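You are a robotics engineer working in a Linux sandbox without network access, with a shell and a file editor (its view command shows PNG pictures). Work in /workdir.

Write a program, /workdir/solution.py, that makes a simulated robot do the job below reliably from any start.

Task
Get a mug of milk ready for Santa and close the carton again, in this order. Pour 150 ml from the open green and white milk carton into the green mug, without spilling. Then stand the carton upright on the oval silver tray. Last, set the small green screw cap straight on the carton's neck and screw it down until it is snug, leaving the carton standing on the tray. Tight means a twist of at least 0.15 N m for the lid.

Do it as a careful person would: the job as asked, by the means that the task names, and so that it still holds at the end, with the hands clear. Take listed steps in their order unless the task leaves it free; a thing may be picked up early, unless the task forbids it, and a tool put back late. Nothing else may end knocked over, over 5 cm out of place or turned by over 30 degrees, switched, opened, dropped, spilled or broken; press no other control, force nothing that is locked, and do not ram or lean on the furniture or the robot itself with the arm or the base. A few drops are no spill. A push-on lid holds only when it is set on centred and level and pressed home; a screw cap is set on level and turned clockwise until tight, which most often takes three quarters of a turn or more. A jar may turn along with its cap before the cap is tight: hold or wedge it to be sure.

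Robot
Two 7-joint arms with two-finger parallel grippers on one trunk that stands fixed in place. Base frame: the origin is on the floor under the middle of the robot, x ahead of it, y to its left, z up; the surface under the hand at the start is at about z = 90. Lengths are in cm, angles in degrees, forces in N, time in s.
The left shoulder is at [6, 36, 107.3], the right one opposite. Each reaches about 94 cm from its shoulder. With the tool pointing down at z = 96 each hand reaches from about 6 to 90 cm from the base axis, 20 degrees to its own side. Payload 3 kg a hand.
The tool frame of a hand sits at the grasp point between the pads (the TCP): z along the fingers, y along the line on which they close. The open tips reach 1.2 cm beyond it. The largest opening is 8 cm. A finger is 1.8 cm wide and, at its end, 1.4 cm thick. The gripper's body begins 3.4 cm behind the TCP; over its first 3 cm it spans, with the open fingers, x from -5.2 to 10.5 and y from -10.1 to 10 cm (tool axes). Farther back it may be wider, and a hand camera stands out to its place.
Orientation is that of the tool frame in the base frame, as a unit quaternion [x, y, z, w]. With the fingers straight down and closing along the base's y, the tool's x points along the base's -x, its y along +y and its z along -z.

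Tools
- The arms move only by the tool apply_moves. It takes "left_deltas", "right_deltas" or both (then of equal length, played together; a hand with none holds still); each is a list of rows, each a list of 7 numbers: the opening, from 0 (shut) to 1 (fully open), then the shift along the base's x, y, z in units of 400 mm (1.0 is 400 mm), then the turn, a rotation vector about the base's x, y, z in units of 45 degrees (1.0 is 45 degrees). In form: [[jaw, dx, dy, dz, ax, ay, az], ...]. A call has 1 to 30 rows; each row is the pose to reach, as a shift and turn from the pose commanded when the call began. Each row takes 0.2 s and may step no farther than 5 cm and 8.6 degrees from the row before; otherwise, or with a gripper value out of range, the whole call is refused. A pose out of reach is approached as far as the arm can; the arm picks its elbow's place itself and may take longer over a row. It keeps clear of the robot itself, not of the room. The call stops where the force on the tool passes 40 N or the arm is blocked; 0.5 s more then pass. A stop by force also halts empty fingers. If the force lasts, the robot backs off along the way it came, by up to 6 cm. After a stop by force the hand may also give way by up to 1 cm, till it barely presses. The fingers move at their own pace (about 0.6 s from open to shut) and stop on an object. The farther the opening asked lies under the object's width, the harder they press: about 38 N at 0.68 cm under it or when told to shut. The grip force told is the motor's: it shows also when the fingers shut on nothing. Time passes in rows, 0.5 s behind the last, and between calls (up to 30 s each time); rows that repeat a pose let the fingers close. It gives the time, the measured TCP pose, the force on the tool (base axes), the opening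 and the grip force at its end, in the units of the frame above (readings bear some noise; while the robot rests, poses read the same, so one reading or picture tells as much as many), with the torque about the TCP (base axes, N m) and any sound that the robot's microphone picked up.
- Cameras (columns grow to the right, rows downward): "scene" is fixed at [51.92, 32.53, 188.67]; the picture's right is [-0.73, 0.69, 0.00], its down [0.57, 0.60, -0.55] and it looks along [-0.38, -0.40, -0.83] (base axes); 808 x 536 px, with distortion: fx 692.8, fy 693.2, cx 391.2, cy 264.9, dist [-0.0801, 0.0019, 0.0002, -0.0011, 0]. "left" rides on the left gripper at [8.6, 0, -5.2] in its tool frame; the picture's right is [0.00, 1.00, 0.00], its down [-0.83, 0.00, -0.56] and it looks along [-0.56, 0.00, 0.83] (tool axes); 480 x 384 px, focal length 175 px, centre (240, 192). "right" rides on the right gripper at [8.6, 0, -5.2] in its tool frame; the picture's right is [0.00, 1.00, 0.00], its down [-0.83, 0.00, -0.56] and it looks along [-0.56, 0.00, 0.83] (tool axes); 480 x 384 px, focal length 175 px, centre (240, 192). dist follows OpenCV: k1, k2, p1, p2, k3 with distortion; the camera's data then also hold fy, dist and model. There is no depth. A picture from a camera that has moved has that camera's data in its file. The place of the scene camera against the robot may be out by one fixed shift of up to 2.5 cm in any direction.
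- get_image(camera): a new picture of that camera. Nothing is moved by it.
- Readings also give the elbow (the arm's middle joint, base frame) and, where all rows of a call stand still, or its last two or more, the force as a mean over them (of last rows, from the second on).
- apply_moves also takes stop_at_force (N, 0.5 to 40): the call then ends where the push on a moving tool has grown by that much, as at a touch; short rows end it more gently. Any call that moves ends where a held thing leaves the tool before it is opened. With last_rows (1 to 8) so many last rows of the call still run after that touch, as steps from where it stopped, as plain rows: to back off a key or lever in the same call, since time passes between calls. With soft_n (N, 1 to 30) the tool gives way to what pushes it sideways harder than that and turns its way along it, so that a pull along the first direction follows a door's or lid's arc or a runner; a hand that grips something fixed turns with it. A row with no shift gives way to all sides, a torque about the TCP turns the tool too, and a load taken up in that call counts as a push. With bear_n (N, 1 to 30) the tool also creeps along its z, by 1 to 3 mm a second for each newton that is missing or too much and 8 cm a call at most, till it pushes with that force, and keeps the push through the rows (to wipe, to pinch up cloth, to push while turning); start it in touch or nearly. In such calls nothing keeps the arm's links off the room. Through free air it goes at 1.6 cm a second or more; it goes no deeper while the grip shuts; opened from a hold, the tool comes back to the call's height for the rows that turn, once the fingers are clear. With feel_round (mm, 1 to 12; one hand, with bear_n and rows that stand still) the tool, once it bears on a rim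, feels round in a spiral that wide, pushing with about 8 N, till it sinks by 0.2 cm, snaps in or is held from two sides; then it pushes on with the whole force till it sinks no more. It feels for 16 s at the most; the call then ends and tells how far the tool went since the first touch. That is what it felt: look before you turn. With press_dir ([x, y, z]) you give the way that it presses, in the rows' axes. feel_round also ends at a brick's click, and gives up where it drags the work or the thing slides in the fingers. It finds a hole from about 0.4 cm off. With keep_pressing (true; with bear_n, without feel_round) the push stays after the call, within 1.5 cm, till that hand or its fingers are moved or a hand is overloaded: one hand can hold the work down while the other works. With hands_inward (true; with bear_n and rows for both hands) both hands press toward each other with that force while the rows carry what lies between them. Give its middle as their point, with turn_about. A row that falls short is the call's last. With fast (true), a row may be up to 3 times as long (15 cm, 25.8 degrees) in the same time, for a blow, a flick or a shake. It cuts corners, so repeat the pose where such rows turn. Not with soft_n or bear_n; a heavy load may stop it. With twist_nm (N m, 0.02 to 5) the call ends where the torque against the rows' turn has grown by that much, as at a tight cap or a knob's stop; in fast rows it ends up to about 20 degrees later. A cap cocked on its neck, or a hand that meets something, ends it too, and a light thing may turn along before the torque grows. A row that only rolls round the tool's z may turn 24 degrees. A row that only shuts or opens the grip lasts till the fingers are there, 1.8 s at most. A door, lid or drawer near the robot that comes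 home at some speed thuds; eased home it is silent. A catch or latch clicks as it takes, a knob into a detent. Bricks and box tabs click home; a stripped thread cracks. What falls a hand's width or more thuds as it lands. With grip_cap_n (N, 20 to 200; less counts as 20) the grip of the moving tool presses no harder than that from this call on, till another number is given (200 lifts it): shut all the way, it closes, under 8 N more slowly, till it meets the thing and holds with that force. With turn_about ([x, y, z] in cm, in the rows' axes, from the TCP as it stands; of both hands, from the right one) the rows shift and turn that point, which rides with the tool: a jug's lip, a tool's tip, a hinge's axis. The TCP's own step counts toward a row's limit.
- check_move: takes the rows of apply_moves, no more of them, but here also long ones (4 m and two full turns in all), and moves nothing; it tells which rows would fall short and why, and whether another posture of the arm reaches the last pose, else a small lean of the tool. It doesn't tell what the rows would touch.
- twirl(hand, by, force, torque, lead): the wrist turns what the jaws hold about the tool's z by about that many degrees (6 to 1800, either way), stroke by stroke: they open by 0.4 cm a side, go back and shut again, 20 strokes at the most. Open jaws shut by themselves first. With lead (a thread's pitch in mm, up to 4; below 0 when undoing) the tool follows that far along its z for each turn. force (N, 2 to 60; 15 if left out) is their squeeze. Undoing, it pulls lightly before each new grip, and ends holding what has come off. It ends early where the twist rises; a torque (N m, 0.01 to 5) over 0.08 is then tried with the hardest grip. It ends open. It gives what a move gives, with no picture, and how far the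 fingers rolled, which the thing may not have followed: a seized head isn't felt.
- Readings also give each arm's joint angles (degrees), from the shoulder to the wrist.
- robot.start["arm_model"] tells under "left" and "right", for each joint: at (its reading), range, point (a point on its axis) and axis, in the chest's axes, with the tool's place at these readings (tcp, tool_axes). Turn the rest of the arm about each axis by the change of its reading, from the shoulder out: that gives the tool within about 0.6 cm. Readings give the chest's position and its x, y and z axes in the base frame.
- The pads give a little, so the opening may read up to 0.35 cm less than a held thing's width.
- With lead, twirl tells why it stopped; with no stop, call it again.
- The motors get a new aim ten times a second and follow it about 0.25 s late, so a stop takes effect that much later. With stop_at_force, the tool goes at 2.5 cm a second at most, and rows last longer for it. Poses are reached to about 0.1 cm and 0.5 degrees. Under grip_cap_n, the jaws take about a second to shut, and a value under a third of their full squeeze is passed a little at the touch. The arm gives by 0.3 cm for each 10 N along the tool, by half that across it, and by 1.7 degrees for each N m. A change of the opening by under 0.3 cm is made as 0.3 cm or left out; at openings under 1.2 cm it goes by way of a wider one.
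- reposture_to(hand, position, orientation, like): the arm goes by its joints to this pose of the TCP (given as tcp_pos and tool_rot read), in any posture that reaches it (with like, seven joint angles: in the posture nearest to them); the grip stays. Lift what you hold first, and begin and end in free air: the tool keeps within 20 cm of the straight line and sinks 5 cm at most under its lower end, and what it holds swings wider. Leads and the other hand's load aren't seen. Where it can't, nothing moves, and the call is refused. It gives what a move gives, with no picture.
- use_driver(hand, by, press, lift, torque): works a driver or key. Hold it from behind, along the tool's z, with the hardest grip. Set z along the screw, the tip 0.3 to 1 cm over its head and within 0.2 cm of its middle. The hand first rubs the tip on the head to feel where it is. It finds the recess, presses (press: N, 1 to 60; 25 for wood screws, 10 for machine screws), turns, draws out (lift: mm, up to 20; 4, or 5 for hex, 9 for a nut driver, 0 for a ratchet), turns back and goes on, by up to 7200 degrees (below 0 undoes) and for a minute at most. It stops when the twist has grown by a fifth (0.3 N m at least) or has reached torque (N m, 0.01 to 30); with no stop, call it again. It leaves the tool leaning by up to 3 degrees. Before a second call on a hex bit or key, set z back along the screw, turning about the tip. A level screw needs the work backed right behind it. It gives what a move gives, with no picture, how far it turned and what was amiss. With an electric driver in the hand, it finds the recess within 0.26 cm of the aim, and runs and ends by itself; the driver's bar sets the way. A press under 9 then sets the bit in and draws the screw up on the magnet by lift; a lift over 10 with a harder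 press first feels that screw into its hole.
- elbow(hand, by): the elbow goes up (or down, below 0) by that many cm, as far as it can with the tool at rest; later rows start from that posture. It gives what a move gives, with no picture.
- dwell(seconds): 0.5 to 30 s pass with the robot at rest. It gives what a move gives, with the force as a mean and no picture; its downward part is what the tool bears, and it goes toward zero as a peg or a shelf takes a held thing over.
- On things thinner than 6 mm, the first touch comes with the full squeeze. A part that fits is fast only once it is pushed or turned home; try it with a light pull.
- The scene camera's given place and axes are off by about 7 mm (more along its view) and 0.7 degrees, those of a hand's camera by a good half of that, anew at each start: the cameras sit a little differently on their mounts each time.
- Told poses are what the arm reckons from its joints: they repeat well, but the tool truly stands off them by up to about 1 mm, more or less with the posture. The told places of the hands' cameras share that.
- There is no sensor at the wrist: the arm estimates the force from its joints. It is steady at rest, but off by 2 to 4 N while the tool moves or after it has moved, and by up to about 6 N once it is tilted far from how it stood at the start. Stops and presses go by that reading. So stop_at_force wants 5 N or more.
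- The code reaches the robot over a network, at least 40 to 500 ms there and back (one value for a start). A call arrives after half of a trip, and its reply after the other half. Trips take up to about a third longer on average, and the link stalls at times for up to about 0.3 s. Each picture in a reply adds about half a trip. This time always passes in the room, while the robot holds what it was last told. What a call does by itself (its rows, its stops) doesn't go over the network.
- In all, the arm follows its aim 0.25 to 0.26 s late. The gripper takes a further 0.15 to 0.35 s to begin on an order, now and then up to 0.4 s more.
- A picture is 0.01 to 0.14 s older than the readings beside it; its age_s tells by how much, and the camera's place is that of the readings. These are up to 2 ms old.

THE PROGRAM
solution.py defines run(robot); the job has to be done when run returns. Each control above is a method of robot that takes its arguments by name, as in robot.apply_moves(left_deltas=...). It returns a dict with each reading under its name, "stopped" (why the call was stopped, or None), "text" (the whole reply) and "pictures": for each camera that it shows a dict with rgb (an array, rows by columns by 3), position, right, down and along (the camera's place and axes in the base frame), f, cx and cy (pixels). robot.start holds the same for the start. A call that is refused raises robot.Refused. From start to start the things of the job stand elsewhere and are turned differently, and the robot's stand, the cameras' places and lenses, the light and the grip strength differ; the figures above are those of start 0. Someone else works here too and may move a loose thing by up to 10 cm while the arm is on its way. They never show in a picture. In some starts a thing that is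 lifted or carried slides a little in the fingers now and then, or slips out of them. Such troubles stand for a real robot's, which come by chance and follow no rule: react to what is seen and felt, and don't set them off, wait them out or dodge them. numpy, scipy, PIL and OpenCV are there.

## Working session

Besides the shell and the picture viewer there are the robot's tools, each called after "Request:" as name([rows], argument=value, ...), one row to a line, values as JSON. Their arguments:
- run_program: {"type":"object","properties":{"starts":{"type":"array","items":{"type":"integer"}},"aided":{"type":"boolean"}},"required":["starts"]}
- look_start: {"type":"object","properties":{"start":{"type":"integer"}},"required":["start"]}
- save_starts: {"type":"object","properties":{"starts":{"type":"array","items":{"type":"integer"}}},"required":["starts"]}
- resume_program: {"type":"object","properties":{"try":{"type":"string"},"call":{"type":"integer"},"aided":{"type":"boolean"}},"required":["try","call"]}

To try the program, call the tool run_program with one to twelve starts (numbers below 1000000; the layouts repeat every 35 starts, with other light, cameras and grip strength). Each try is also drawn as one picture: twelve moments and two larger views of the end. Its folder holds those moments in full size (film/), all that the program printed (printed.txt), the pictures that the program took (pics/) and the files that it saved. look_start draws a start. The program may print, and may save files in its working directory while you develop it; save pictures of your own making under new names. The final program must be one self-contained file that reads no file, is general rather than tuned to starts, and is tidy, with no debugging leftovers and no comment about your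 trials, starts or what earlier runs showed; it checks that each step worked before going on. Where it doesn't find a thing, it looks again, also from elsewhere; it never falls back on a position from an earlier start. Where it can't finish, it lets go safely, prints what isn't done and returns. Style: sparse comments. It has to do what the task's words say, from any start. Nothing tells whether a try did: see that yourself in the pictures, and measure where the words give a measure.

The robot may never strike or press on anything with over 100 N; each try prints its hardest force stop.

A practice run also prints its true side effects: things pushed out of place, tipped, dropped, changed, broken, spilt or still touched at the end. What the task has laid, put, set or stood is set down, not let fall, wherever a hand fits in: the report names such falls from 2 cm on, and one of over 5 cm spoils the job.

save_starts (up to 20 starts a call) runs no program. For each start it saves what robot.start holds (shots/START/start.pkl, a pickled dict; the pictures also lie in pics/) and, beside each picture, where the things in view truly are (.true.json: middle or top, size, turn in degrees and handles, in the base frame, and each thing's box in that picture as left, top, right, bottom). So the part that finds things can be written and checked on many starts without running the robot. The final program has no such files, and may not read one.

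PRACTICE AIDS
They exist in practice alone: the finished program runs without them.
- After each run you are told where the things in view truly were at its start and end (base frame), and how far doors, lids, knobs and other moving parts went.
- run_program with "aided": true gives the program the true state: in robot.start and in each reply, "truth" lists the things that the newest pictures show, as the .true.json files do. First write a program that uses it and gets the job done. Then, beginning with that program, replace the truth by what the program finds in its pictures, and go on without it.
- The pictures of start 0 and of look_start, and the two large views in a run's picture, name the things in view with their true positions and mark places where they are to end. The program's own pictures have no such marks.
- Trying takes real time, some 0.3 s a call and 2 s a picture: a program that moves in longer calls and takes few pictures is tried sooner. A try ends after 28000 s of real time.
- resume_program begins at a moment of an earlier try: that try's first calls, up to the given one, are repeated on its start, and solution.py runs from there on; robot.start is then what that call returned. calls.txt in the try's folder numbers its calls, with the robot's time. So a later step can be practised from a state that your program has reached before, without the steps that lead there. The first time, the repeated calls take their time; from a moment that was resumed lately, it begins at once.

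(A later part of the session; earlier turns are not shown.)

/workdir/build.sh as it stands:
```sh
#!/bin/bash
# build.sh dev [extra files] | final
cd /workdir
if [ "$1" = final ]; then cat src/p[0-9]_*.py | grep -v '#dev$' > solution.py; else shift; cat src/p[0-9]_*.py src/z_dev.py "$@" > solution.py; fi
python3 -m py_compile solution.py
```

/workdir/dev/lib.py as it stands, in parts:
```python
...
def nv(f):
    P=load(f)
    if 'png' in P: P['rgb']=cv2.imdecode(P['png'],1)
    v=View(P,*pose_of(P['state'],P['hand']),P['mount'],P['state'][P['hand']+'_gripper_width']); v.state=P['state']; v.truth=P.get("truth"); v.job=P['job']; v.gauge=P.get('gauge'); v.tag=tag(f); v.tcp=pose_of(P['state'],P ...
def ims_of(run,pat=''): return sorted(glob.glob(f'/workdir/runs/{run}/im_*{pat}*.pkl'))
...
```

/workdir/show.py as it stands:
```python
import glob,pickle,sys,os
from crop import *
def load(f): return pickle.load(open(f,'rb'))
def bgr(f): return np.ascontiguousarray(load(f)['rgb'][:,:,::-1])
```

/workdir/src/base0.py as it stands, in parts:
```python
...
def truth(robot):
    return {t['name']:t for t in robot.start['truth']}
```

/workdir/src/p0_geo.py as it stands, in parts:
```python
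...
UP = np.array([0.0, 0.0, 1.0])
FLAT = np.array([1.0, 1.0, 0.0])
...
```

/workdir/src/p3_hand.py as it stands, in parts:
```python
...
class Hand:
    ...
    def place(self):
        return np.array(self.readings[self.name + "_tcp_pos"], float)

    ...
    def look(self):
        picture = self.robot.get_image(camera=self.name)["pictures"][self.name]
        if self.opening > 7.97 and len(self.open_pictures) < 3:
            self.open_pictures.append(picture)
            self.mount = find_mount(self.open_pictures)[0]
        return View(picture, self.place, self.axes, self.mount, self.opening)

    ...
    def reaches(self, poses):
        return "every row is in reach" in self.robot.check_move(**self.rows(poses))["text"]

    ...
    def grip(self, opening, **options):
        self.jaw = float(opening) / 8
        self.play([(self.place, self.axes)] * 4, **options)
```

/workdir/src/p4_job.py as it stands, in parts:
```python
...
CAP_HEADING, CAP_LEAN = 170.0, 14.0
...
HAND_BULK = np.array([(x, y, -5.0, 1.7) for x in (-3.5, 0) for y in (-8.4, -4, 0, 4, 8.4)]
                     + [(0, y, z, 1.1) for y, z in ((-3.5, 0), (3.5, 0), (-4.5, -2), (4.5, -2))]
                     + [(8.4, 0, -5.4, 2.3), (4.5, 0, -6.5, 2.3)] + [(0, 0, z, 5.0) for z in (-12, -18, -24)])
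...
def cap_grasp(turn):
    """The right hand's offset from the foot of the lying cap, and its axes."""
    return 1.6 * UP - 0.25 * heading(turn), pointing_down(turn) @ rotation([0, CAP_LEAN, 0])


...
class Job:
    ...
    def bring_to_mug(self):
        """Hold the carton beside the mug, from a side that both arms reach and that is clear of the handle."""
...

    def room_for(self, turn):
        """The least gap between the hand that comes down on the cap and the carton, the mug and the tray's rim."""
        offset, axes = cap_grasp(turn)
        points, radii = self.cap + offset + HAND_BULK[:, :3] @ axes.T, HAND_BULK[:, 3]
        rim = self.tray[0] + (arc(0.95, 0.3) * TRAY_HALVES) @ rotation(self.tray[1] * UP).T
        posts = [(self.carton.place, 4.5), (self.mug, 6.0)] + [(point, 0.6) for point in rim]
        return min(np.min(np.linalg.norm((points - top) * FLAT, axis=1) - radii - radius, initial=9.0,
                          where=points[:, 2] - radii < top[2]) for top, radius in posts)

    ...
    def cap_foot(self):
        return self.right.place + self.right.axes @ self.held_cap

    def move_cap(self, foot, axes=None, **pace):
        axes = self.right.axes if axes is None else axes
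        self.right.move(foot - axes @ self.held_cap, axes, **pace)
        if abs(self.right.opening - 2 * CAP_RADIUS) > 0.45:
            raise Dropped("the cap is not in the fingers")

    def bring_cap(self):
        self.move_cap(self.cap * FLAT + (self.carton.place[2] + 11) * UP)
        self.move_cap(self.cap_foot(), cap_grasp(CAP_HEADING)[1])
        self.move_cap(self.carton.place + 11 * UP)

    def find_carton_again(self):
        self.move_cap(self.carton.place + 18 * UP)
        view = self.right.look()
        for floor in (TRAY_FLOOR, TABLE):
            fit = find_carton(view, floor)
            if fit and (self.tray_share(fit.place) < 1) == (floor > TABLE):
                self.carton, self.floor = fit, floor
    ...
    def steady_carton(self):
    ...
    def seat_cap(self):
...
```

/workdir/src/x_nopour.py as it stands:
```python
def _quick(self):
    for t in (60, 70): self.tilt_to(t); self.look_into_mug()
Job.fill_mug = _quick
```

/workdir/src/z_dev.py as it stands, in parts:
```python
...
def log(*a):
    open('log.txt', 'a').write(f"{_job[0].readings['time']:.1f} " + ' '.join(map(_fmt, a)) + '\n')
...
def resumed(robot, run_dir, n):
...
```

View /workdir/runs/034_start17/film.png

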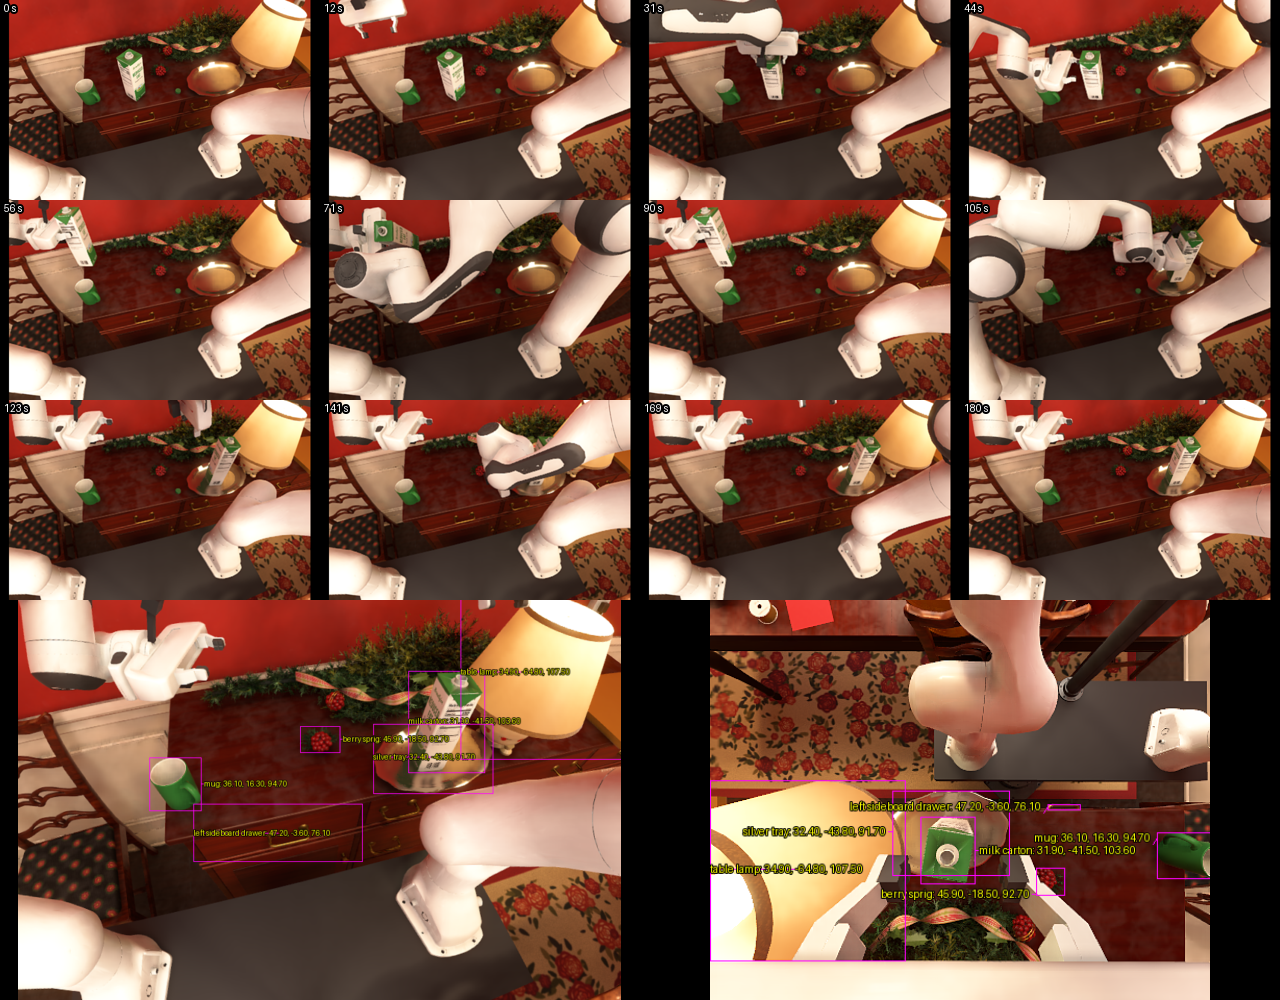

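```bash
cd /workdir; for d in runs/0*_start*; do if [ -f $d/log.txt ]; then n=$(grep -c "done pick_cap" $d/log.txt); if grep -q "left the tool\|not in the fingers" $d/log.txt; then echo "== $d picks $n slid $(grep -c SLID $d/log.txt)"; grep -B1 -A2 "left the tool\|not in the fingers" $d/log.txt | cut -c1-190; fi; fi; done; echo; grep -l "done pick_cap" runs/*/log.txt | wc -l;  grep -l "done pick_cap" runs/*/log.txt | sed 's/runs.//; s/.log.txt//' | tr '\n' ' '
```

```text
== runs/025_start17 picks 1 slid 2
254.8 STOP stopped in row 4 (left hand): the force on the tool changed by as much as was asked; the commanded pose now li
265.9 STOP stopped in row 9 (right hand): the held thing left the tool; the commanded pose is now the measured one
268.3 TROUBLE move_cap Dropped('what the right hand held slipped out') (1171 674 677 660) [ 42.03   3.03 120.03] [ 31.24 -22.78 127.99] 7.99 0.00
== runs/025_start2 picks 2 slid 2
135.9 done pick_cap 28 0
139.0 STOP stopped in row 9 (right hand): the held thing left the tool; the commanded pose is now the measured one
141.4 TROUBLE move_cap Dropped('what the right hand held slipped out') (1171 674 677 660) [ 41.97   3.06 120.01] [ 26.07 -17.91 127.74] 7.96 1.47
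141.4 TRUTH lid (26.00 -18.10 90.50) -130.00 0
== runs/029_start121 picks 2 slid 1
217.9 done pick_cap 64 0
221.2 STOP stopped in row 13 (right hand): the held thing left the tool; the commanded pose is now the measured one
224.4 TROUBLE move_cap Dropped('what the right hand held slipped out') (1183 680 683 666) [ 41.93   2.96 119.9 ] [ 26.12 -17.99 127.83] 7.96 1.50
224.4 TRUTH lid (25.90 -18.00 90.50) -114.00 0
== runs/031_start183 picks 3 slid 0
105.4 done pick_cap 20 0
108.4 STOP stopped in row 10 (right hand): the held thing left the tool; the commanded pose is now the measured one
110.9 TROUBLE move_cap Dropped('what the right hand held slipped out') (1184 680 683 666) [ 41.98   2.99 119.93] [ 26.12 -12.98 127.75] 7.94 1.16
115.6 tray [ 0.09 -0.03  0.  ] (0.48 0.58 1.00)
--
137.0 done pick_cap 24 0
139.9 STOP stopped in row 14 (right hand): the held thing left the tool; the commanded pose is now the measured one
143.1 TROUBLE move_cap Dropped('what the right hand held slipped out') (1184 680 683 666) [ 41.99   3.   119.93] [ 26.46 -13.21 127.73] 7.94 2.19
143.1 TRUTH lid (26.40 -13.30 90.50) 162.00 0
== runs/033_start121 picks 2 slid 2
151.1 done pick_cap 23 0
154.4 STOP stopped in row 18 (right hand): the held thing left the tool; the commanded pose is now the measured one
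158.8 TROUBLE move_cap Dropped('what the right hand held slipped out') (1185 681 684 667) [ 41.98   3.07 119.92] [ 25.88 -17.92 127.65] 7.96 2.09
158.8 TRUTH lid (26.10 -18.00 90.50) 116.00 0
== runs/033_start183 picks 2 slid 1
114.1 done pick_cap 21 0
117.1 STOP stopped in row 8 (right hand): the held thing left the tool; the commanded pose is now the measured one
119.0 TROUBLE move_cap Dropped('what the right hand held slipped out') (1185 681 684 667) [ 42.05   2.98 119.97] [ 26.07 -13.06 127.65] 8.00 1.65
123.9 tray [0.05 0.06 0.  ] (0.50 0.60 1.00)
== runs/033_start2 picks 1 slid 1
123.0 cap [ 25.93 -17.98  90.  ] (0.70 -0.70 1.40 4.10 1.40 -0.80)
142.9 STOP stopped in row 6 (right hand): the held thing left the tool; the commanded pose is now the measured one
144.7 TROUBLE move_cap Dropped('what the right hand held slipped out') (1185 681 684 667) [ 41.98   3.02 120.  ] [ 25.94 -18.07  95.45] 8.00 2.07
153.8 tray [-0.03 -0.01  0.  ] (0.59 0.61 1.00)
== runs/034_start17 picks 1 slid 1
140.5 done pick_cap 23 0
143.7 STOP stopped in row 11 (right hand): the held thing left the tool; the commanded pose is now the measured one
146.3 TROUBLE move_cap Dropped('what the right hand held slipped out') (1185 681 684 667) [ 41.92   3.05 120.03] [ 31.15 -22.68 127.77] 7.99 0.00
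150.8 tray [-0.02  0.04  0.  ] (0.70 0.54 0.93)

55
019_start0 019_start13 025_start17 025_start2 025_start21 025_start5 025_start6 028_start105 028_start108 028_start113 028_start115 028_start123 028_start127 028_start130 028_start131 028_start132 028_start134 028_start136 028_start138 029_start113 029_start117 029_start121 029_start127 030_start140 030_start147 031_start151 031_start155 031_start159 031_start160 031_start163 031_start164 031_start167 031_start168 031_start169 031_start170 031_start171 031_start183 033_start121 033_start159 033_start163 033_start167 033_start171 033_start175 033_start176 033_start179 033_start180 033_start181 033_start183 033_start2 034_start121 034_start17 034_start171 034_start175 034_start183 034_start2 
```

```bash
cd /workdir; cat src/x1.py; cat runs/025_start17/log.txt | tail -15; ls runs/034_start17/*.pkl | tail -14; sed -n 68,80p runs/034_start17/calls.txt; cat dev/lib.py | head -80
```

```text
def run(robot):
    j = resumed(robot, '031_start155', 20); R = j.right
    p = R.place + np.array([0, 5, 0]); 
    for op in (5, 2.7):
        R.move(p); R.grip(op); R.move(p * FLAT + 92.2 * UP)
        f0 = np.array(j.readings['right_contact_force'])
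        for z in (91.6, 91.5, 91.4, 91.3, 91.2, 91.1, 91.0):
            R.play([(p * FLAT + z * UP, R.axes)] * 3)
            print(op, z, R.place, np.array(j.readings['right_contact_force']) - f0)
    R.move(p)
234.8 line 0.13 0.04 0.32 0.13 (0.82 0.92)
236.5 line 0.01 -0.07 0.32 0.18 (0.82 0.89)
238.1 line 0.01 0.03 0.32 0.20 (0.82 0.89)
238.1 STOP stopped in row 7 (right hand): the force on the tool changed by as much as was asked; the commanded pose now l
240.9 height (0.02 0) 0.41
242.8 neck (0.85 -0.31 -0.01 0.01)
244.9 line -0.03 0.25 0.92 -0.18 (0.85 0.92)
247.2 line -0.06 0.03 0.34 0.07 (0.79 0.89)
248.8 line 0.00 0.02 0.24 0.03 (0.71 0.83)
248.8 STOP stopped in row 11 (right hand): the force on the tool changed by as much as was asked; the commanded pose now 
252.5 height (-0.32 -12) 0.33
252.5 TROUBLE seat_cap Trouble('the cap would not go onto the neck') (1239) [ 31.77 -38.42 106.63] [ 31.98 -39.09 116.56] 6.71 2.63
254.8 STOP stopped in row 4 (left hand): the force on the tool changed by as much as was asked; the commanded pose now li
265.9 STOP stopped in row 9 (right hand): the held thing left the tool; the commanded pose is now the measured one
268.3 TROUBLE move_cap Dropped('what the right hand held slipped out') (1171 674 677 660) [ 42.03   3.03 120.03] [ 31.24 -22.78 127.99] 7.99 0.00
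runs/034_start17/im_018_run.stand_on_tray.pkl
runs/034_start17/im_019_carry_carton.see_held_carton.pkl
runs/034_start17/im_020_fetch_cap.find_cap.pkl
runs/034_start17/im_021_pick_cap.hover_over_cap.pkl
runs/034_start17/im_022_pick_cap.hover_over_cap.pkl
runs/034_start17/im_023_pick_cap.hover_over_cap.pkl
runs/034_start17/im_024_fetch_cap.find_cap.pkl
runs/034_start17/im_025_fetch_cap.find_cap.pkl
runs/034_start17/im_026_fetch_cap.find_cap.pkl
runs/034_start17/im_027_pick_cap.hover_over_cap.pkl
runs/034_start17/im_028_fetch_cap.find_cap.pkl
runs/034_start17/im_029_fetch_cap.find_cap.pkl
runs/034_start17/im_030_fetch_cap.find_cap.pkl
runs/034_start17/im_031_fetch_cap.find_cap.pkl
68 125.8 s apply_moves
69 126.0 s get_image
70 128.1 s apply_moves
71 132.2 s apply_moves
72 133.2 s apply_moves
73 133.5 s get_image
74 134.6 s apply_moves
75 136.7 s apply_moves
76 138.6 s apply_moves
77 140.5 s apply_moves
78 143.7 s apply_moves
79 146.3 s apply_moves
80 148.4 s apply_moves
import sys,glob,os,pickle; sys.path[:0]=['/workdir']
src=''.join(open(f).read() for f in sorted(glob.glob('/workdir/src/p[0-9]_*.py')))
exec(compile(src,'sol','exec'))
from show import load,crop,mont
np.set_printoptions(precision=3,suppress=True,linewidth=200)
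def pose_of(S,h): return np.array(S[h+'_tcp_pos'],float),Rotation.from_quat(S[h+'_tool_rot']).as_matrix()
def view_of(f,mount,h=None):
    P=load(f); h=h or ('left' if 'left' in os.path.basename(f) else 'right'); S=P['state']
    v=View(P,*pose_of(S,h),mount,S[h+'_gripper_width']); v.state=S; return v
_M={}
def start_mount(n,h):
    if (n,h) not in _M: _M[n,h]=find_mount([load(f'/workdir/shots/{n}/start.pkl')['pictures'][h]])[0]
    return _M[n,h]
def draw(v,curves,k=3,box=None,gamma=.8,size=None):
    uv=np.concatenate([v.project(c[0] if isinstance(c,tuple) else c) for c in curves]) if len(curves) else np.zeros((0,2))
    if box is None:
        c=(uv.min(0)+uv.max(0))/2; r=np.ptp(uv,axis=0).max()*.65+4
    else: c=np.array(box[:2],float); r=box[2]
    size=size or 600; k=size/2/r
    im=crop(np.clip(255*(v.picture['rgb'][:,:,::-1]/255.)**gamma,0,255).astype(np.uint8),c[0],c[1],r,size)
    for p in uv: cv2.circle(im,tuple(np.round(((p-c)*k+size/2)*8).astype(int).clip(-10**5,10**5)),12,(255,255,0),-1,cv2.LINE_AA,3)
    return im
def pics(name,runs='01[45]'):
    fs=[f for f in glob.glob(f'/workdir/runs/{runs}_start*/im_*.pkl') if os.path.basename(f)[7:-4]==name]
    return sorted(fs,key=lambda f:(int(f.split('_start')[1].split('/')[0]),f))
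def tag(f): return f.split('/')[-2].replace('_start','s')+'/'+os.path.basename(f)[3:6]
def vw(f):
    P=load(f); v=View(P,*pose_of(P['state'],P['hand']),P['mount'],P['state'][P['hand']+'_gripper_width']); v.state=P['state']; v.truth=P.get('truth'); v.tag=tag(f); v.tcp=pose_of(P['state'],P['hand']); return v
def sheet(ims,cols,out='v/a.png',labels=None):
    ims=[np.ascontiguousarray(i) for i in ims]
    for i,l in zip(ims,labels or []): cv2.putText(i,str(l),(3,14),0,.45,(0,255,255),1,cv2.LINE_AA)
    ims+=[ims[0]*0]*(-len(ims)%cols)
    cv2.imwrite('/workdir/'+out,np.vstack([np.hstack(ims[i:i+cols]) for i in range(0,len(ims),cols)]))
def tmug(T): return np.array(T['mug']['centre'])*FLAT-1.9*heading(T['mug']['yaw'])
def ttop(T): return np.array(T['milk carton']['centre'])*FLAT+UP*(T['milk carton']['centre'][2]+11.65)
def log(*a): pass
def nv(f):
    P=load(f)
    if 'png' in P: P['rgb']=cv2.imdecode(P['png'],1)
    v=View(P,*pose_of(P['state'],P['hand']),P['mount'],P['state'][P['hand']+'_gripper_width']); v.state=P['state']; v.truth=P.get("truth"); v.job=P['job']; v.gauge=P.get('gauge'); v.tag=tag(f); v.tcp=pose_of(P['state'],P['hand']); v.hand=P['hand']; return v
def ims_of(run,pat=''): return sorted(glob.glob(f'/workdir/runs/{run}/im_*{pat}*.pkl'))
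def gauge_of(v):
    g=Gauge(); g.empty=v.gauge['empty']; g.aim(v,v.gauge['mug']); return g
```

```bash
cd /workdir; cat > src/x2.py <<'E'
CAPN = 200
def run(robot):
    j = resumed(robot, '034_start17', 23); R = j.right
    j.cap = R.place - cap_grasp(j.cap_turn)[0]
    R.grip(0, grip_cap_n=CAPN); print('grip', R.opening, j.readings['right_gripper_force'])
    j.held_cap = (j.cap - R.place) @ R.axes
    try:
        j.move_cap(j.cap + 4 * UP, step=1); print(R.opening, j.readings['right_gripper_force'])
        j.move_cap(j.cap * FLAT + (j.carton.place[2] + 11) * UP); print(R.opening, j.readings['right_gripper_force']); R.look()
        j.move_cap(j.cap_foot(), cap_grasp(CAP_HEADING)[1]); print(R.opening); R.look()
        j.move_cap(j.carton.place + 11 * UP); print(R.opening); R.look()
    except Trouble as e:
        print(repr(e), R.opening, j.readings['text'][:600])
E
./build.sh dev src/x2.py
```

```text
(no output)
```

Request:
resume_program(try="034_start17", call=75, aided=true)

```text
start 17: the program ran to its end; ended at 147 s after 5 calls; force stops 0; side effects: none; picture: runs/035_start17/film.png
truly, at the start (base frame, cm): milk carton middle [34.9, -3.3, 101.6], turned 128.0 degrees; mug middle [36.1, 16.3, 94.7], turned -137.0 degrees; silver tray middle [32.4, -43.8, 91.7], turned -80.0 degrees; table lamp middle [34.9, -64.8, 107.5], turned -90.0 degrees
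truly, at the end (base frame, cm): milk carton middle [31.9, -41.5, 103.6], turned 171.0 degrees; mug middle [36.1, 16.3, 94.7], turned -137.0 degrees; silver tray middle [32.4, -43.8, 91.7], turned -80.0 degrees; berry sprig middle [45.9, -18.5, 92.7], turned -80.0 degrees; lid middle [31.0, -23.0, 91.4], turned -125.0 degrees; left sideboard drawer middle [47.2, -3.6, 76.1], slid to 0.0 (shut 0.0, open 34.0)
truly, parts that move: left sideboard drawer slides from 0 (shut) to 340 (open) mm: 0 at the start, 0 to 0 on the way, 0 at the end; wide sideboard drawer slides from 0 (shut) to 340 (open) mm: 0 at the start, 0 to 0 on the way, 0 at the end
grip 2.63 20.8
2.63 21.1
2.63 21.2
Dropped('what the right hand held slipped out') 0.0 time: 147.2
left_tcp_pos: [41.94, 3.04, 119.99]
left_tool_rot: [0.406, -0.579, 0.405, 0.579]
left_contact_force: [0.9, -1.4, -1.5]
left_torque: [0.19, 0.19, -0.22]
left_gripper_width: 7.99
left_gripper_force: 0.1
left_joint angles: [17.0, -12.0, -0.1, 136.5, 88.2, 92.5, 55.4]
left_elbow: [7.51, 35.6, 139.9]
right_tcp_pos: [31.26, -22.74, 127.75]
right_tool_rot: [-0.202, 0.972, -0.026, -0.119]
right_contact_force: [-0.9, -1.3, 0.2]
right_torque: [0.05, -0.04, -0.11]
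right_gripper_width: 0.0
right_gripper_force: 15.5
right_joint angles: [11.7, -37.5, 9.8, 120.4, 4.9, 110.7, -3.5]
right_elbow: [-
```

```bash
cd /workdir; sed -i 's/R.grip(0, grip_cap_n=CAPN)/R.grip(2.35, grip_cap_n=CAPN)/' src/x2.py; ./build.sh dev src/x2.py; cat > dev/gf.py <<'E'
exec(open('/workdir/dev/lib.py').read())
for d in sorted(glob.glob('/workdir/runs/03[134]_start*')):
    a=glob.glob(d+'/im_*bring_to_mug.see_held*'); b=glob.glob(d+'/im_*seat_cap.line_up*')
    s=load(a[0])['state'] if a else {}; t=load(b[0])['state'] if b else {}
    print(d[-12:], s.get('left_gripper_force'), s.get('left_gripper_width'), t.get('right_gripper_force'), t.get('right_gripper_width'))
E
python3 dev/gf.py
```

```text
031_start151 30.8 6.69 17.6 2.62
031_start155 42.8 6.63 17.4 2.64
031_start159 33.8 6.67 17.5 2.6
031_start160 23.5 6.7 19.1 2.64
031_start163 35.8 6.66 17.4 2.63
031_start164 40.3 6.67 18.6 2.64
031_start167 39.8 6.69 18.0 2.6
031_start168 31.6 6.67 18.1 2.64
031_start169 34.2 6.68 18.4 2.63
031_start170 31.1 6.69 18.2 2.62
031_start171 31.0 6.67 17.1 2.61
031_start183 40.6 6.65 18.7 2.62
033_start121 34.0 6.66 18.3 2.62
033_start159 33.5 6.67 18.6 2.64
033_start163 36.1 6.66 17.9 2.63
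033_start167 40.1 6.65 19.3 2.62
033_start171 31.1 6.67 18.2 2.64
033_start175 25.0 6.7 17.8 2.64
033_start176 32.4 6.67 18.5 2.62
033_start179 43.3 6.64 16.5 2.65
033_start180 30.1 6.66 18.1 2.64
033_start181 41.9 6.65 21.1 2.62
033_start183 40.9 6.65 18.8 2.62
s/033_start2 34.3 6.67 19.5 2.62
034_start121 34.3 6.66 18.6 2.64
/034_start17 20.7 6.7 None None
034_start171 30.5 6.67 17.9 2.61
034_start175 25.2 6.7 18.8 2.64
034_start183 40.6 6.65 19.2 2.62
s/034_start2 34.2 6.67 18.9 2.62
```

Request:
resume_program(try="034_start17", call=75, aided=true)

```text
start 17: the program ran to its end; ended at 156 s after 8 calls; force stops 0; side effects: milk/cap is still touched; picture: runs/036_start17/film.png
truly, at the start (base frame, cm): milk carton middle [34.9, -3.3, 101.6], turned 128.0 degrees; mug middle [36.1, 16.3, 94.7], turned -137.0 degrees; silver tray middle [32.4, -43.8, 91.7], turned -80.0 degrees; table lamp middle [34.9, -64.8, 107.5], turned -90.0 degrees
truly, at the end (base frame, cm): milk carton middle [31.9, -41.5, 103.6], turned 171.0 degrees; mug middle [36.1, 16.3, 94.7], turned -137.0 degrees; silver tray middle [32.4, -43.8, 91.7], turned -80.0 degrees; lid middle [31.7, -41.6, 126.7], turned 170.0 degrees; table lamp middle [34.9, -64.8, 107.5], turned -90.0 degrees; berry sprig middle [45.9, -18.5, 92.7], turned -80.0 degrees; left sideboard drawer middle [47.2, -3.6, 76.1], slid to 0.0 (shut 0.0, open 34.0)
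truly, parts that move: left sideboard drawer slides from 0 (shut) to 340 (open) mm: 0 at the start, 0 to 0 on the way, 0 at the end
grip 2.66 5.4
2.66 5.7
2.66 5.8
2.66
2.66
```

```bash
cd /workdir; for r in 029_start121 031_start183 033_start121 033_start183 033_start2 025_start2; do echo == $r; t=$(grep -m1 -B0 "left the tool" runs/$r/log.txt | cut -d' ' -f1); echo $t; grep -B4 -A1 " $t s" runs/$r/calls.txt | tr '\n' ';'; echo; ls runs/$r | grep -n "hover" | head -3| tr '\n' ' '; echo; grep -n "cap_grasp(turn):" -A2 runs/$r/solution.py | tail -1; done; python3 - <<'E'
exec(open('/workdir/dev/lib.py').read())
for f in ims_of('036_start17'): 
    v=nv(f); print(f, v.tcp[0], v.truth.get('lid'))
E
```

```text
== 029_start121
221.2
151 210.7 s apply_moves;152 212.9 s apply_moves;153 215.8 s apply_moves;154 217.9 s apply_moves;155 221.2 s apply_moves;156 224.4 s apply_moves;
65:im_062_pick_cap.hover_over_cap.pkl 66:im_063_pick_cap.hover_over_cap.pkl 67:im_064_pick_cap.hover_over_cap.pkl 
749-    return 1.6 * UP - 0.25 * heading(turn), pointing_down(turn) @ rotation([0, CAP_LEAN, 0])
== 031_start183
108.4
62 99.2 s apply_moves;63 101.2 s apply_moves;64 103.7 s apply_moves;65 105.4 s apply_moves;66 108.4 s apply_moves;67 110.9 s apply_moves;
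21:im_018_pick_cap.hover_over_cap.pkl 22:im_019_pick_cap.hover_over_cap.pkl 23:im_020_pick_cap.hover_over_cap.pkl 
750-    return 1.6 * UP - 0.25 * heading(turn), pointing_down(turn) @ rotation([0, CAP_LEAN, 0])
== 033_start121
154.4
74 144.0 s apply_moves;75 146.3 s apply_moves;76 149.1 s apply_moves;77 151.1 s apply_moves;78 154.4 s apply_moves;79 158.8 s apply_moves;
24:im_021_pick_cap.hover_over_cap.pkl 25:im_022_pick_cap.hover_over_cap.pkl 26:im_023_pick_cap.hover_over_cap.pkl 
751-    return 1.48 * UP + 0.1 * heading(turn), pointing_down(turn) @ rotation([0, CAP_LEAN, 0])
== 033_start183
117.1
68 107.9 s apply_moves;69 109.8 s apply_moves;70 112.4 s apply_moves;71 114.1 s apply_moves;72 117.1 s apply_moves;73 119.0 s apply_moves;
22:im_019_pick_cap.hover_over_cap.pkl 23:im_020_pick_cap.hover_over_cap.pkl 24:im_021_pick_cap.hover_over_cap.pkl 
751-    return 1.48 * UP + 0.1 * heading(turn), pointing_down(turn) @ rotation([0, CAP_LEAN, 0])
== 033_start2
142.9
77 137.3 s apply_moves;78 137.4 s get_image;79 138.4 s apply_moves;80 140.4 s apply_moves;81 142.9 s apply_moves;82 144.7 s apply_moves;
25:im_022_pick_cap.hover_over_cap.pkl 26:im_023_pick_cap.hover_over_cap.pkl 27:im_024_pick_cap.hover_over_cap.pkl 
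751-    return 1.48 * UP + 0.1 * heading(turn), pointing_down(turn) @ rotation([0, CAP_LEAN, 0])
== 025_start2
139.0
79 129.6 s apply_moves;80 131.6 s apply_moves;81 134.1 s apply_moves;82 135.9 s apply_moves;83 139.0 s apply_moves;84 141.4 s apply_moves;
29:im_026_pick_cap.hover_over_cap.pkl 30:im_027_pick_cap.hover_over_cap.pkl 31:im_028_pick_cap.hover_over_cap.pkl 
743-    return 1.6 * UP - 0.25 * heading(turn), pointing_down(turn) @ rotation([0, CAP_LEAN, 0])
/workdir/runs/036_start17/im_001_<module>.run.pkl [ 31.   -22.67 127.75] None
/workdir/runs/036_start17/im_002_<module>.run.pkl [ 31.36 -22.87 127.7 ] None
/workdir/runs/036_start17/im_003_<module>.run.pkl [ 32.06 -41.66 127.82] None
```

```bash
cd /workdir; cat > src/x2.py <<'E'
def run(robot):
    # the run is recognised by its time
    cases = {212.9: ('029_start121', 64), 101.2: ('031_start183', 20), 146.3: ('033_start121', 23), 109.8: ('033_start183', 21), 140.4: ('033_start2', 24), 131.6: ('025_start2', 28), 136.7: ('034_start17', 23)}
    t = min(cases, key=lambda t: abs(t - robot.start['time']))
    j = resumed(robot, *cases[t]); R = j.right; print(cases[t], t, robot.start['time'])
    R.grip(2.35, grip_cap_n=200); print('grip', R.opening, j.readings['right_gripper_force'])
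    j.held_cap = (j.cap - R.place) @ R.axes
    def st(): print(j.readings['time'], R.opening, j.readings['right_gripper_force'])
    try:
        j.move_cap(j.cap + 4 * UP, step=1); st()
        j.move_cap(j.cap * FLAT + (j.carton.place[2] + 11) * UP); st()
        j.move_cap(j.cap_foot(), cap_grasp(CAP_HEADING)[1]); st()
        j.move_cap(j.carton.place + 11 * UP); st(); R.look()
        j.steady_carton(); st()
        j.seat_cap(); st()
    except Trouble as e:
        print(repr(e)); st()
E
./build.sh dev src/x2.py
```

```text
(no output)
```

Request:
resume_program(try="031_start183", call=63, aided=true)

```text
start 183: the program ran to its end; ended at 110 s after 4 calls; force stops 0; side effects: none; picture: runs/037_start183/film.png
truly, at the start (base frame, cm): milk carton middle [30.0, -3.0, 101.6], turned -90.0 degrees; mug middle [30.0, 11.8, 94.7], turned 55.0 degrees; silver tray middle [27.4, -33.8, 91.7], turned -80.0 degrees; fir garland middle [58.2, -40.2, 103.3], turned -90.0 degrees; table lamp middle [29.9, -54.8, 107.5], turned -90.0 degrees
truly, at the end (base frame, cm): milk carton middle [26.8, -31.6, 103.6], turned -100.0 degrees; mug middle [30.0, 11.8, 94.7], turned 55.0 degrees; silver tray middle [27.4, -33.8, 91.7], turned -80.0 degrees; berry sprig middle [40.9, -8.5, 92.7], turned -80.0 degrees; lid middle [25.9, -13.0, 90.6], turned -115.0 degrees; left sideboard drawer middle [42.2, 6.4, 76.1], slid to 0.0 (shut 0.0, open 34.0)
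truly, parts that move: left sideboard drawer slides from 0 (shut) to 340 (open) mm: 0 at the start, 0 to 0 on the way, 0 at the end; wide sideboard drawer slides from 0 (shut) to 340 (open) mm: 0 at the start, 0 to 0 on the way, 0 at the end
('031_start183', 20) 101.2 101.2
grip 2.62 19.4
104.5 2.62 19.6
107.4 2.62 19.9
Dropped('what the right hand held slipped out')
109.8 2.26 0.1
```

Request:
resume_program(try="033_start121", call=75, aided=true)

```text
start 121: the program ran to its end; ended at 158 s after 4 calls; force stops 0; side effects: none; picture: runs/038_start121/film.png
truly, at the start (base frame, cm): milk carton middle [26.6, -1.0, 101.6], turned 101.0 degrees; mug middle [32.9, 12.5, 94.7], turned 160.0 degrees; silver tray middle [27.4, -38.8, 91.7], turned -80.0 degrees; table lamp middle [29.9, -59.8, 107.5], turned -90.0 degrees; fir garland middle [58.2, -45.2, 103.3], turned -90.0 degrees
truly, at the end (base frame, cm): milk carton middle [26.8, -36.2, 103.6], turned 80.0 degrees; mug middle [32.9, 12.5, 94.7], turned 160.0 degrees; silver tray middle [27.4, -38.8, 91.7], turned -80.0 degrees; berry sprig middle [41.0, -13.6, 92.7], turned -81.0 degrees; lid middle [45.8, -18.3, 91.6], turned 36.0 degrees; left sideboard drawer middle [42.2, 1.4, 76.1], slid to 0.0 (shut 0.0, open 34.0)
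truly, parts that move: left sideboard drawer slides from 0 (shut) to 340 (open) mm: 0 at the start, 0 to 0 on the way, 0 at the end; wide sideboard drawer slides from 0 (shut) to 340 (open) mm: 0 at the start, 0 to 0 on the way, 0 at the end
('033_start121', 23) 146.3 146.3
grip 2.64 19.8
150.7 2.64 20.7
154.0 2.64 20.0
Dropped('what the right hand held slipped out')
158.3 2.38 0.1
```

Request:
resume_program(try="033_start2", call=80, aided=true)

```text
start 2: the program ran to its end; ended at 144 s after 2 calls; force stops 0; side effects: none; picture: runs/039_start2/film.png
truly, at the start (base frame, cm): milk carton middle [29.0, -1.3, 101.6], turned -6.0 degrees; mug middle [29.0, 16.4, 94.7], turned 119.0 degrees; silver tray middle [27.4, -38.8, 91.7], turned -80.0 degrees; fir garland middle [58.2, -45.2, 103.3], turned -90.0 degrees; table lamp middle [29.9, -59.8, 107.5], turned -90.0 degrees
truly, at the end (base frame, cm): milk carton middle [26.8, -36.3, 103.6], turned -10.0 degrees; mug middle [28.4, 7.7, 94.7], turned 123.0 degrees; silver tray middle [27.4, -38.8, 91.7], turned -80.0 degrees; lid middle [25.6, -16.4, 90.5], turned -97.0 degrees; berry sprig middle [40.9, -13.5, 92.7], turned -80.0 degrees; table lamp middle [29.9, -59.8, 107.5], turned -90.0 degrees
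('033_start2', 24) 140.4 140.4
grip 2.62 19.7
Dropped('what the right hand held slipped out')
144.3 2.35 0.1
```

Request:
resume_program(try="025_start2", call=80, aided=true)

```text
start 2: the program ran to its end; ended at 141 s after 4 calls; force stops 0; side effects: none; picture: runs/040_start2/film.png
truly, at the start (base frame, cm): milk carton middle [29.0, -1.3, 101.6], turned -6.0 degrees; mug middle [29.0, 16.4, 94.7], turned 119.0 degrees; silver tray middle [27.4, -38.8, 91.7], turned -80.0 degrees; fir garland middle [58.2, -45.2, 103.3], turned -90.0 degrees; table lamp middle [29.9, -59.8, 107.5], turned -90.0 degrees
truly, at the end (base frame, cm): milk carton middle [26.5, -34.5, 103.6], turned -10.0 degrees; mug middle [29.0, 16.4, 94.7], turned 119.0 degrees; silver tray middle [27.4, -38.8, 91.7], turned -80.0 degrees; berry sprig middle [40.9, -13.5, 92.7], turned -80.0 degrees; lid middle [25.9, -17.9, 92.8], turned -137.0 degrees; left sideboard drawer middle [42.2, 1.4, 76.1], slid to 0.0 (shut 0.0, open 34.0)
truly, parts that move: left sideboard drawer slides from 0 (shut) to 340 (open) mm: 0 at the start, 0 to 0 on the way, 0 at the end
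('025_start2', 28) 131.6 131.6
grip 2.62 19.6
136.1 2.62 19.7
139.2 2.62 19.4
Dropped('what the right hand held slipped out')
141.4 2.35 0.2
```

```bash
cd /workdir; python3 - <<'E'
p='src/p4_job.py'; s=open(p).read()
s=s.replace('''    def room_for(self, turn):
        """The least gap between the hand that comes down on the cap and the carton, the mug and the tray's rim."""
        offset, axes = cap_grasp(turn)
        points, radii = self.cap + offset + HAND_BULK[:, :3] @ axes.T, HAND_BULK[:, 3]
''','''    def room_for(self, turn, up=0):
        """The least gap between the hand at the cap and the carton, the mug and the tray's rim."""
        offset, axes = cap_grasp(turn)
        points, radii = self.cap + offset + up * UP + HAND_BULK[:, :3] @ axes.T, HAND_BULK[:, 3]
''')
s=s.replace('''    def bring_cap(self):
        self.move_cap(self.cap * FLAT + (self.carton.place[2] + 11) * UP)
        self.move_cap(self.cap_foot(), cap_grasp(CAP_HEADING)[1])
        self.move_cap(self.carton.place + 11 * UP)
''','''    def bring_cap(self):
        above, axes = self.cap * FLAT + (self.carton.place[2] + 11) * UP, cap_grasp(CAP_HEADING)[1]
        room = min(self.room_for(turn, 4) for turn in np.linspace(self.cap_turn, CAP_HEADING, 12))
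        log('room', room)  #dev
        if room < 1.5 or not self.right.reaches([(self.right.place + up * UP, axes) for up in (0, 15, 30)]):
            log('high turn')  #dev
            self.move_cap(above)
        self.move_cap(self.cap_foot(), axes)
        self.move_cap(above)
        self.move_cap(self.carton.place + 11 * UP)
''')
open(p,'w').write(s)
E
./build.sh dev src/x_nopour.py
```

```text
(no output)
```

Request:
run_program(starts=[17,121,2,183,200,201,202,203,204,205], aided=true)

```text
start 17: the program ran to its end; ended at 231 s after 127 calls; force stops 0; side effects: none; picture: runs/041_start17/film.png
truly, at the start (base frame, cm): milk carton middle [34.9, -3.3, 101.6], turned 128.0 degrees; mug middle [36.1, 16.3, 94.7], turned -137.0 degrees; silver tray middle [32.4, -43.8, 91.7], turned -80.0 degrees; table lamp middle [34.9, -64.8, 107.5], turned -90.0 degrees
truly, at the end (base frame, cm): milk carton middle [32.0, -41.2, 103.6], turned 170.0 degrees; mug middle [36.1, 16.3, 94.7], turned -137.0 degrees; silver tray middle [32.4, -43.8, 91.7], turned -80.0 degrees; berry sprig middle [45.9, -18.5, 92.7], turned -80.0 degrees; lid middle [31.9, -34.7, 92.5], turned 31.0 degrees; table lamp middle [34.9, -64.8, 107.5], turned -90.0 degrees; fir garland middle [63.2, -50.2, 103.3], turned -90.0 degrees; left sideboard drawer middle [47.2, -3.6, 76.1], slid to 0.0 (shut 0.0, open 34.0)
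truly, parts that move: left sideboard drawer slides from 0 (shut) to 340 (open) mm: 0 at the start, 0 to 0 on the way, 0 at the end; wide sideboard drawer slides from 0 (shut) to 340 (open) mm: 0 at the start, 0 to 0 on the way, 0 at the end
The mug holds about 0 ml.
Stopped: the hand finds no room to pick up the cap. Not done: screw the cap on.

start 121: the program ran to its end; ended at 234 s after 111 calls; force stops 0; side effects: none; picture: runs/041_start121/film.png
truly, at the start (base frame, cm): milk carton middle [26.6, -1.0, 101.6], turned 101.0 degrees; mug middle [32.9, 12.5, 94.7], turned 160.0 degrees; silver tray middle [27.4, -38.8, 91.7], turned -80.0 degrees; table lamp middle [29.9, -59.8, 107.5], turned -90.0 degrees; fir garland middle [58.2, -45.2, 103.3], turned -90.0 degrees
truly, at the end (base frame, cm): milk carton middle [26.9, -36.6, 103.6], turned 79.0 degrees; mug middle [32.9, 12.5, 94.7], turned 160.0 degrees; silver tray middle [27.4, -38.8, 91.7], turned -80.0 degrees; lid middle [26.9, -36.6, 115.0], turned -100.0 degrees; berry sprig middle [40.9, -13.5, 92.7], turned -80.0 degrees; table lamp middle [29.9, -59.8, 107.5], turned -90.0 degrees; left sideboard drawer middle [42.2, 1.4, 76.1], slid to 0.0 (shut 0.0, open 34.0)
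truly, parts that move: left sideboard drawer slides from 0 (shut) to 340 (open) mm: 0 at the start, 0 to 0 on the way, 0 at the end; wide sideboard drawer slides from 0 (shut) to 340 (open) mm: 0 at the start, 0 to 0 on the way, 0 at the end
The mug holds about 0 ml.
Done.

start 2: the program ran to its end; ended at 97 s after 56 calls; force stops 1, the hardest at 40 N; side effects: milk is still touched; picture: runs/041_start2/film.png
truly, at the start (base frame, cm): milk carton middle [29.0, -1.3, 101.6], turned -6.0 degrees; mug middle [29.0, 16.4, 94.7], turned 119.0 degrees; silver tray middle [27.4, -38.8, 91.7], turned -80.0 degrees; fir garland middle [58.2, -45.2, 103.3], turned -90.0 degrees; table lamp middle [29.9, -59.8, 107.5], turned -90.0 degrees
truly, at the end (base frame, cm): milk carton middle [29.1, -1.2, 101.7], turned -10.0 degrees; mug middle [29.0, 16.4, 94.7], turned 119.0 degrees; silver tray middle [27.4, -38.8, 91.7], turned -80.0 degrees; berry sprig middle [40.9, -13.5, 92.7], turned -80.0 degrees; lid middle [26.0, -18.0, 90.5], turned -90.0 degrees; table lamp middle [29.9, -59.8, 107.5], turned -90.0 degrees
truly, parts that move: left sideboard drawer slides from 0 (shut) to 340 (open) mm: 0 at the start, 0 to 0 on the way, 0 at the end
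The mug holds about 0 ml.
Stopped: the left hand did not get where it should: stopped in row 8 (left hand): the force on the tool passed its limit at 40 N (the readings are from after the stop); the commanded pose is now the measured one. Not done: stand the carton on the tray, screw the cap on.
While letting go: the left hand did not get where it should: out of reach.

start 183: the program ran to its end; ended at 215 s after 116 calls; force stops 0; side effects: none; picture: runs/041_start183/film.png
truly, at the start (base frame, cm): milk carton middle [30.0, -3.0, 101.6], turned -90.0 degrees; mug middle [30.0, 11.8, 94.7], turned 55.0 degrees; silver tray middle [27.4, -33.8, 91.7], turned -80.0 degrees; fir garland middle [58.2, -40.2, 103.3], turned -90.0 degrees; table lamp middle [29.9, -54.8, 107.5], turned -90.0 degrees
truly, at the end (base frame, cm): milk carton middle [27.0, -31.5, 103.6], turned -100.0 degrees; mug middle [30.0, 11.8, 94.7], turned 55.0 degrees; silver tray middle [27.4, -33.8, 91.7], turned -80.0 degrees; lid middle [27.0, -31.5, 115.1], turned -90.0 degrees; berry sprig middle [40.9, -8.5, 92.7], turned -80.0 degrees; table lamp middle [29.9, -54.8, 107.5], turned -90.0 degrees; left sideboard drawer middle [42.2, 6.4, 76.1], slid to 0.0 (shut 0.0, open 34.0)
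truly, parts that move: left sideboard drawer slides from 0 (shut) to 340 (open) mm: 0 at the start, 0 to 0 on the way, 0 at the end; wide sideboard drawer slides from 0 (shut) to 340 (open) mm: 0 at the start, 0 to 0 on the way, 0 at the end
The mug holds about 0 ml.
Done.

start 200: the program ran to its end; ended at 219 s after 113 calls; force stops 0; side effects: none; picture: runs/041_start200/film.png
truly, at the start (base frame, cm): milk carton middle [32.5, -13.5, 101.6], turned 54.0 degrees; mug middle [35.9, 1.2, 94.7], turned 17.0 degrees; silver tray middle [32.4, -43.8, 91.7], turned -80.0 degrees; table lamp middle [34.9, -64.8, 107.5], turned -90.0 degrees; berry sprig middle [45.9, -18.5, 92.7], turned -80.0 degrees; fir garland middle [63.2, -50.2, 103.3], turned -90.0 degrees
truly, at the end (base frame, cm): milk carton middle [31.8, -41.4, 103.6], turned 80.0 degrees; mug middle [35.9, 1.2, 94.7], turned 17.0 degrees; silver tray middle [32.4, -43.8, 91.7], turned -80.0 degrees; berry sprig middle [45.9, -18.5, 92.7], turned -80.0 degrees; lid middle [31.4, -34.8, 92.5], turned -9.0 degrees
truly, parts that move: left sideboard drawer slides from 0 (shut) to 340 (open) mm: 0 at the start, 0 to 0 on the way, 0 at the end
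The mug holds about 0 ml.
Stopped: the hand finds no room to pick up the cap. Not done: screw the cap on.

start 201: the program ran to its end; ended at 243 s after 128 calls; force stops 0; side effects: none; picture: runs/041_start201/film.png
truly, at the start (base frame, cm): milk carton middle [29.9, -16.1, 101.6], turned 12.0 degrees; mug middle [36.3, -3.8, 94.7], turned 95.0 degrees; silver tray middle [32.4, -43.8, 91.7], turned -80.0 degrees; table lamp middle [34.9, -64.8, 107.5], turned -90.0 degrees; berry sprig middle [45.9, -18.5, 92.7], turned -80.0 degrees; lid middle [31.0, -23.0, 90.5], turned -90.0 degrees
truly, at the end (base frame, cm): milk carton middle [32.0, -41.0, 103.6], turned -11.0 degrees; mug middle [34.7, 4.2, 94.7], turned 99.0 degrees; silver tray middle [32.4, -43.8, 91.7], turned -80.0 degrees; lid middle [32.0, -41.0, 115.0], turned -98.0 degrees; berry sprig middle [45.9, -18.5, 92.7], turned -80.0 degrees; table lamp middle [34.9, -64.8, 107.5], turned -90.0 degrees; left sideboard drawer middle [47.2, -3.6, 76.1], slid to 0.0 (shut 0.0, open 34.0)
truly, parts that move: left sideboard drawer slides from 0 (shut) to 340 (open) mm: 0 at the start, 0 to 0 on the way, 0 at the end; wide sideboard drawer slides from 0 (shut) to 340 (open) mm: 0 at the start, 0 to 0 on the way, 0 at the end
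The mug holds about 0 ml.
Done.

start 202: the program ran to its end; ended at 272 s after 119 calls; force stops 0; side effects: none; picture: runs/041_start202/film.png
truly, at the start (base frame, cm): milk carton middle [32.2, -3.8, 101.6], turned -169.0 degrees; mug middle [26.3, 17.2, 94.7], turned 84.0 degrees; silver tray middle [27.4, -43.8, 91.7], turned -80.0 degrees; table lamp middle [29.9, -64.8, 107.5], turned -90.0 degrees; berry sprig middle [40.9, -18.5, 92.7], turned -80.0 degrees; fir garland middle [58.2, -50.2, 103.3], turned -90.0 degrees
truly, at the end (base frame, cm): milk carton middle [26.9, -41.3, 103.6], turned 170.0 degrees; mug middle [26.3, 17.2, 94.7], turned 84.0 degrees; silver tray middle [27.4, -43.8, 91.7], turned -80.0 degrees; lid middle [26.9, -41.3, 115.0], turned 160.0 degrees; berry sprig middle [40.9, -18.5, 92.7], turned -80.0 degrees; table lamp middle [29.9, -64.8, 107.5], turned -90.0 degrees; left sideboard drawer middle [42.2, -3.6, 76.1], slid to 0.0 (shut 0.0, open 34.0)
truly, parts that move: left sideboard drawer slides from 0 (shut) to 340 (open) mm: 0 at the start, 0 to 0 on the way, 0 at the end; wide sideboard drawer slides from 0 (shut) to 340 (open) mm: 0 at the start, 0 to 0 on the way, 0 at the end
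The mug holds about 0 ml.
Done.

start 203: the program ran to its end; ended at 208 s after 114 calls; force stops 0; side effects: none; picture: runs/041_start203/film.png
truly, at the start (base frame, cm): milk carton middle [27.7, -4.4, 101.6], turned 125.0 degrees; mug middle [32.1, 18.7, 94.7], turned 138.0 degrees; silver tray middle [27.4, -33.8, 91.7], turned -80.0 degrees; fir garland middle [58.2, -40.2, 103.3], turned -90.0 degrees; table lamp middle [29.9, -54.8, 107.5], turned -90.0 degrees; berry sprig middle [40.9, -8.5, 92.7], turned -80.0 degrees
truly, at the end (base frame, cm): milk carton middle [26.9, -31.2, 103.6], turned 170.0 degrees; mug middle [32.1, 18.7, 94.7], turned 138.0 degrees; silver tray middle [27.4, -33.8, 91.7], turned -80.0 degrees; lid middle [26.9, -31.2, 115.0], turned -100.0 degrees; berry sprig middle [40.9, -8.5, 92.7], turned -80.0 degrees; table lamp middle [29.9, -54.8, 107.5], turned -90.0 degrees
truly, parts that move: left sideboard drawer slides from 0 (shut) to 340 (open) mm: 0 at the start, 0 to 0 on the way, 0 at the end
The mug holds about 0 ml.
Done.

start 204: the program ran to its end; ended at 183 s after 102 calls; force stops 0; side effects: none; picture: runs/041_start204/film.png
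truly, at the start (base frame, cm): milk carton middle [33.4, -7.9, 101.6], turned -23.0 degrees; mug middle [35.8, 5.1, 94.7], turned 178.0 degrees; silver tray middle [32.4, -43.8, 91.7], turned -80.0 degrees; table lamp middle [34.9, -64.8, 107.5], turned -90.0 degrees; fir garland middle [63.2, -50.2, 103.3], turned -90.0 degrees
truly, at the end (base frame, cm): milk carton middle [32.2, -41.3, 103.6], turned -9.0 degrees; mug middle [35.8, 5.1, 94.7], turned 178.0 degrees; silver tray middle [32.4, -43.8, 91.7], turned -80.0 degrees; lid middle [32.2, -41.3, 115.0], turned -100.0 degrees; berry sprig middle [45.9, -18.5, 92.7], turned -80.0 degrees; table lamp middle [34.9, -64.8, 107.5], turned -90.0 degrees; left sideboard drawer middle [47.2, -3.6, 76.1], slid to 0.0 (shut 0.0, open 34.0)
truly, parts that move: left sideboard drawer slides from 0 (shut) to 340 (open) mm: 0 at the start, 0 to 0 on the way, 0 at the end; wide sideboard drawer slides from 0 (shut) to 340 (open) mm: 0 at the start, 0 to 0 on the way, 0 at the end
The mug holds about 0 ml.
Done.

start 205: the program ran to its end; ended at 207 s after 106 calls; force stops 0; side effects: none; picture: runs/041_start205/film.png
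truly, at the start (base frame, cm): milk carton middle [31.6, -14.9, 101.6], turned -47.0 degrees; mug middle [33.2, 3.2, 94.7], turned -7.0 degrees; silver tray middle [32.4, -43.8, 91.7], turned -80.0 degrees; table lamp middle [34.9, -64.8, 107.5], turned -90.0 degrees; berry sprig middle [45.9, -18.5, 92.7], turned -80.0 degrees; fir garland middle [63.2, -50.2, 103.3], turned -90.0 degrees; lid middle [31.0, -23.0, 90.5], turned -90.0 degrees
truly, at the end (base frame, cm): milk carton middle [31.7, -41.2, 103.6], turned -11.0 degrees; mug middle [33.2, 3.2, 94.7], turned -7.0 degrees; silver tray middle [32.4, -43.8, 91.7], turned -80.0 degrees; lid middle [31.7, -41.2, 115.1], turned -99.0 degrees; berry sprig middle [45.9, -18.5, 92.7], turned -80.0 degrees; table lamp middle [34.9, -64.8, 107.5], turned -90.0 degrees; left sideboard drawer middle [47.2, -3.6, 76.1], slid to 0.0 (shut 0.0, open 34.0)
truly, parts that move: left sideboard drawer slides from 0 (shut) to 340 (open) mm: 0 at the start, 0 to 0 on the way, 0 at the end; wide sideboard drawer slides from 0 (shut) to 340 (open) mm: 0 at the start, 0 to 0 on the way, 0 at the end
The mug holds about 0 ml.
Done.
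```

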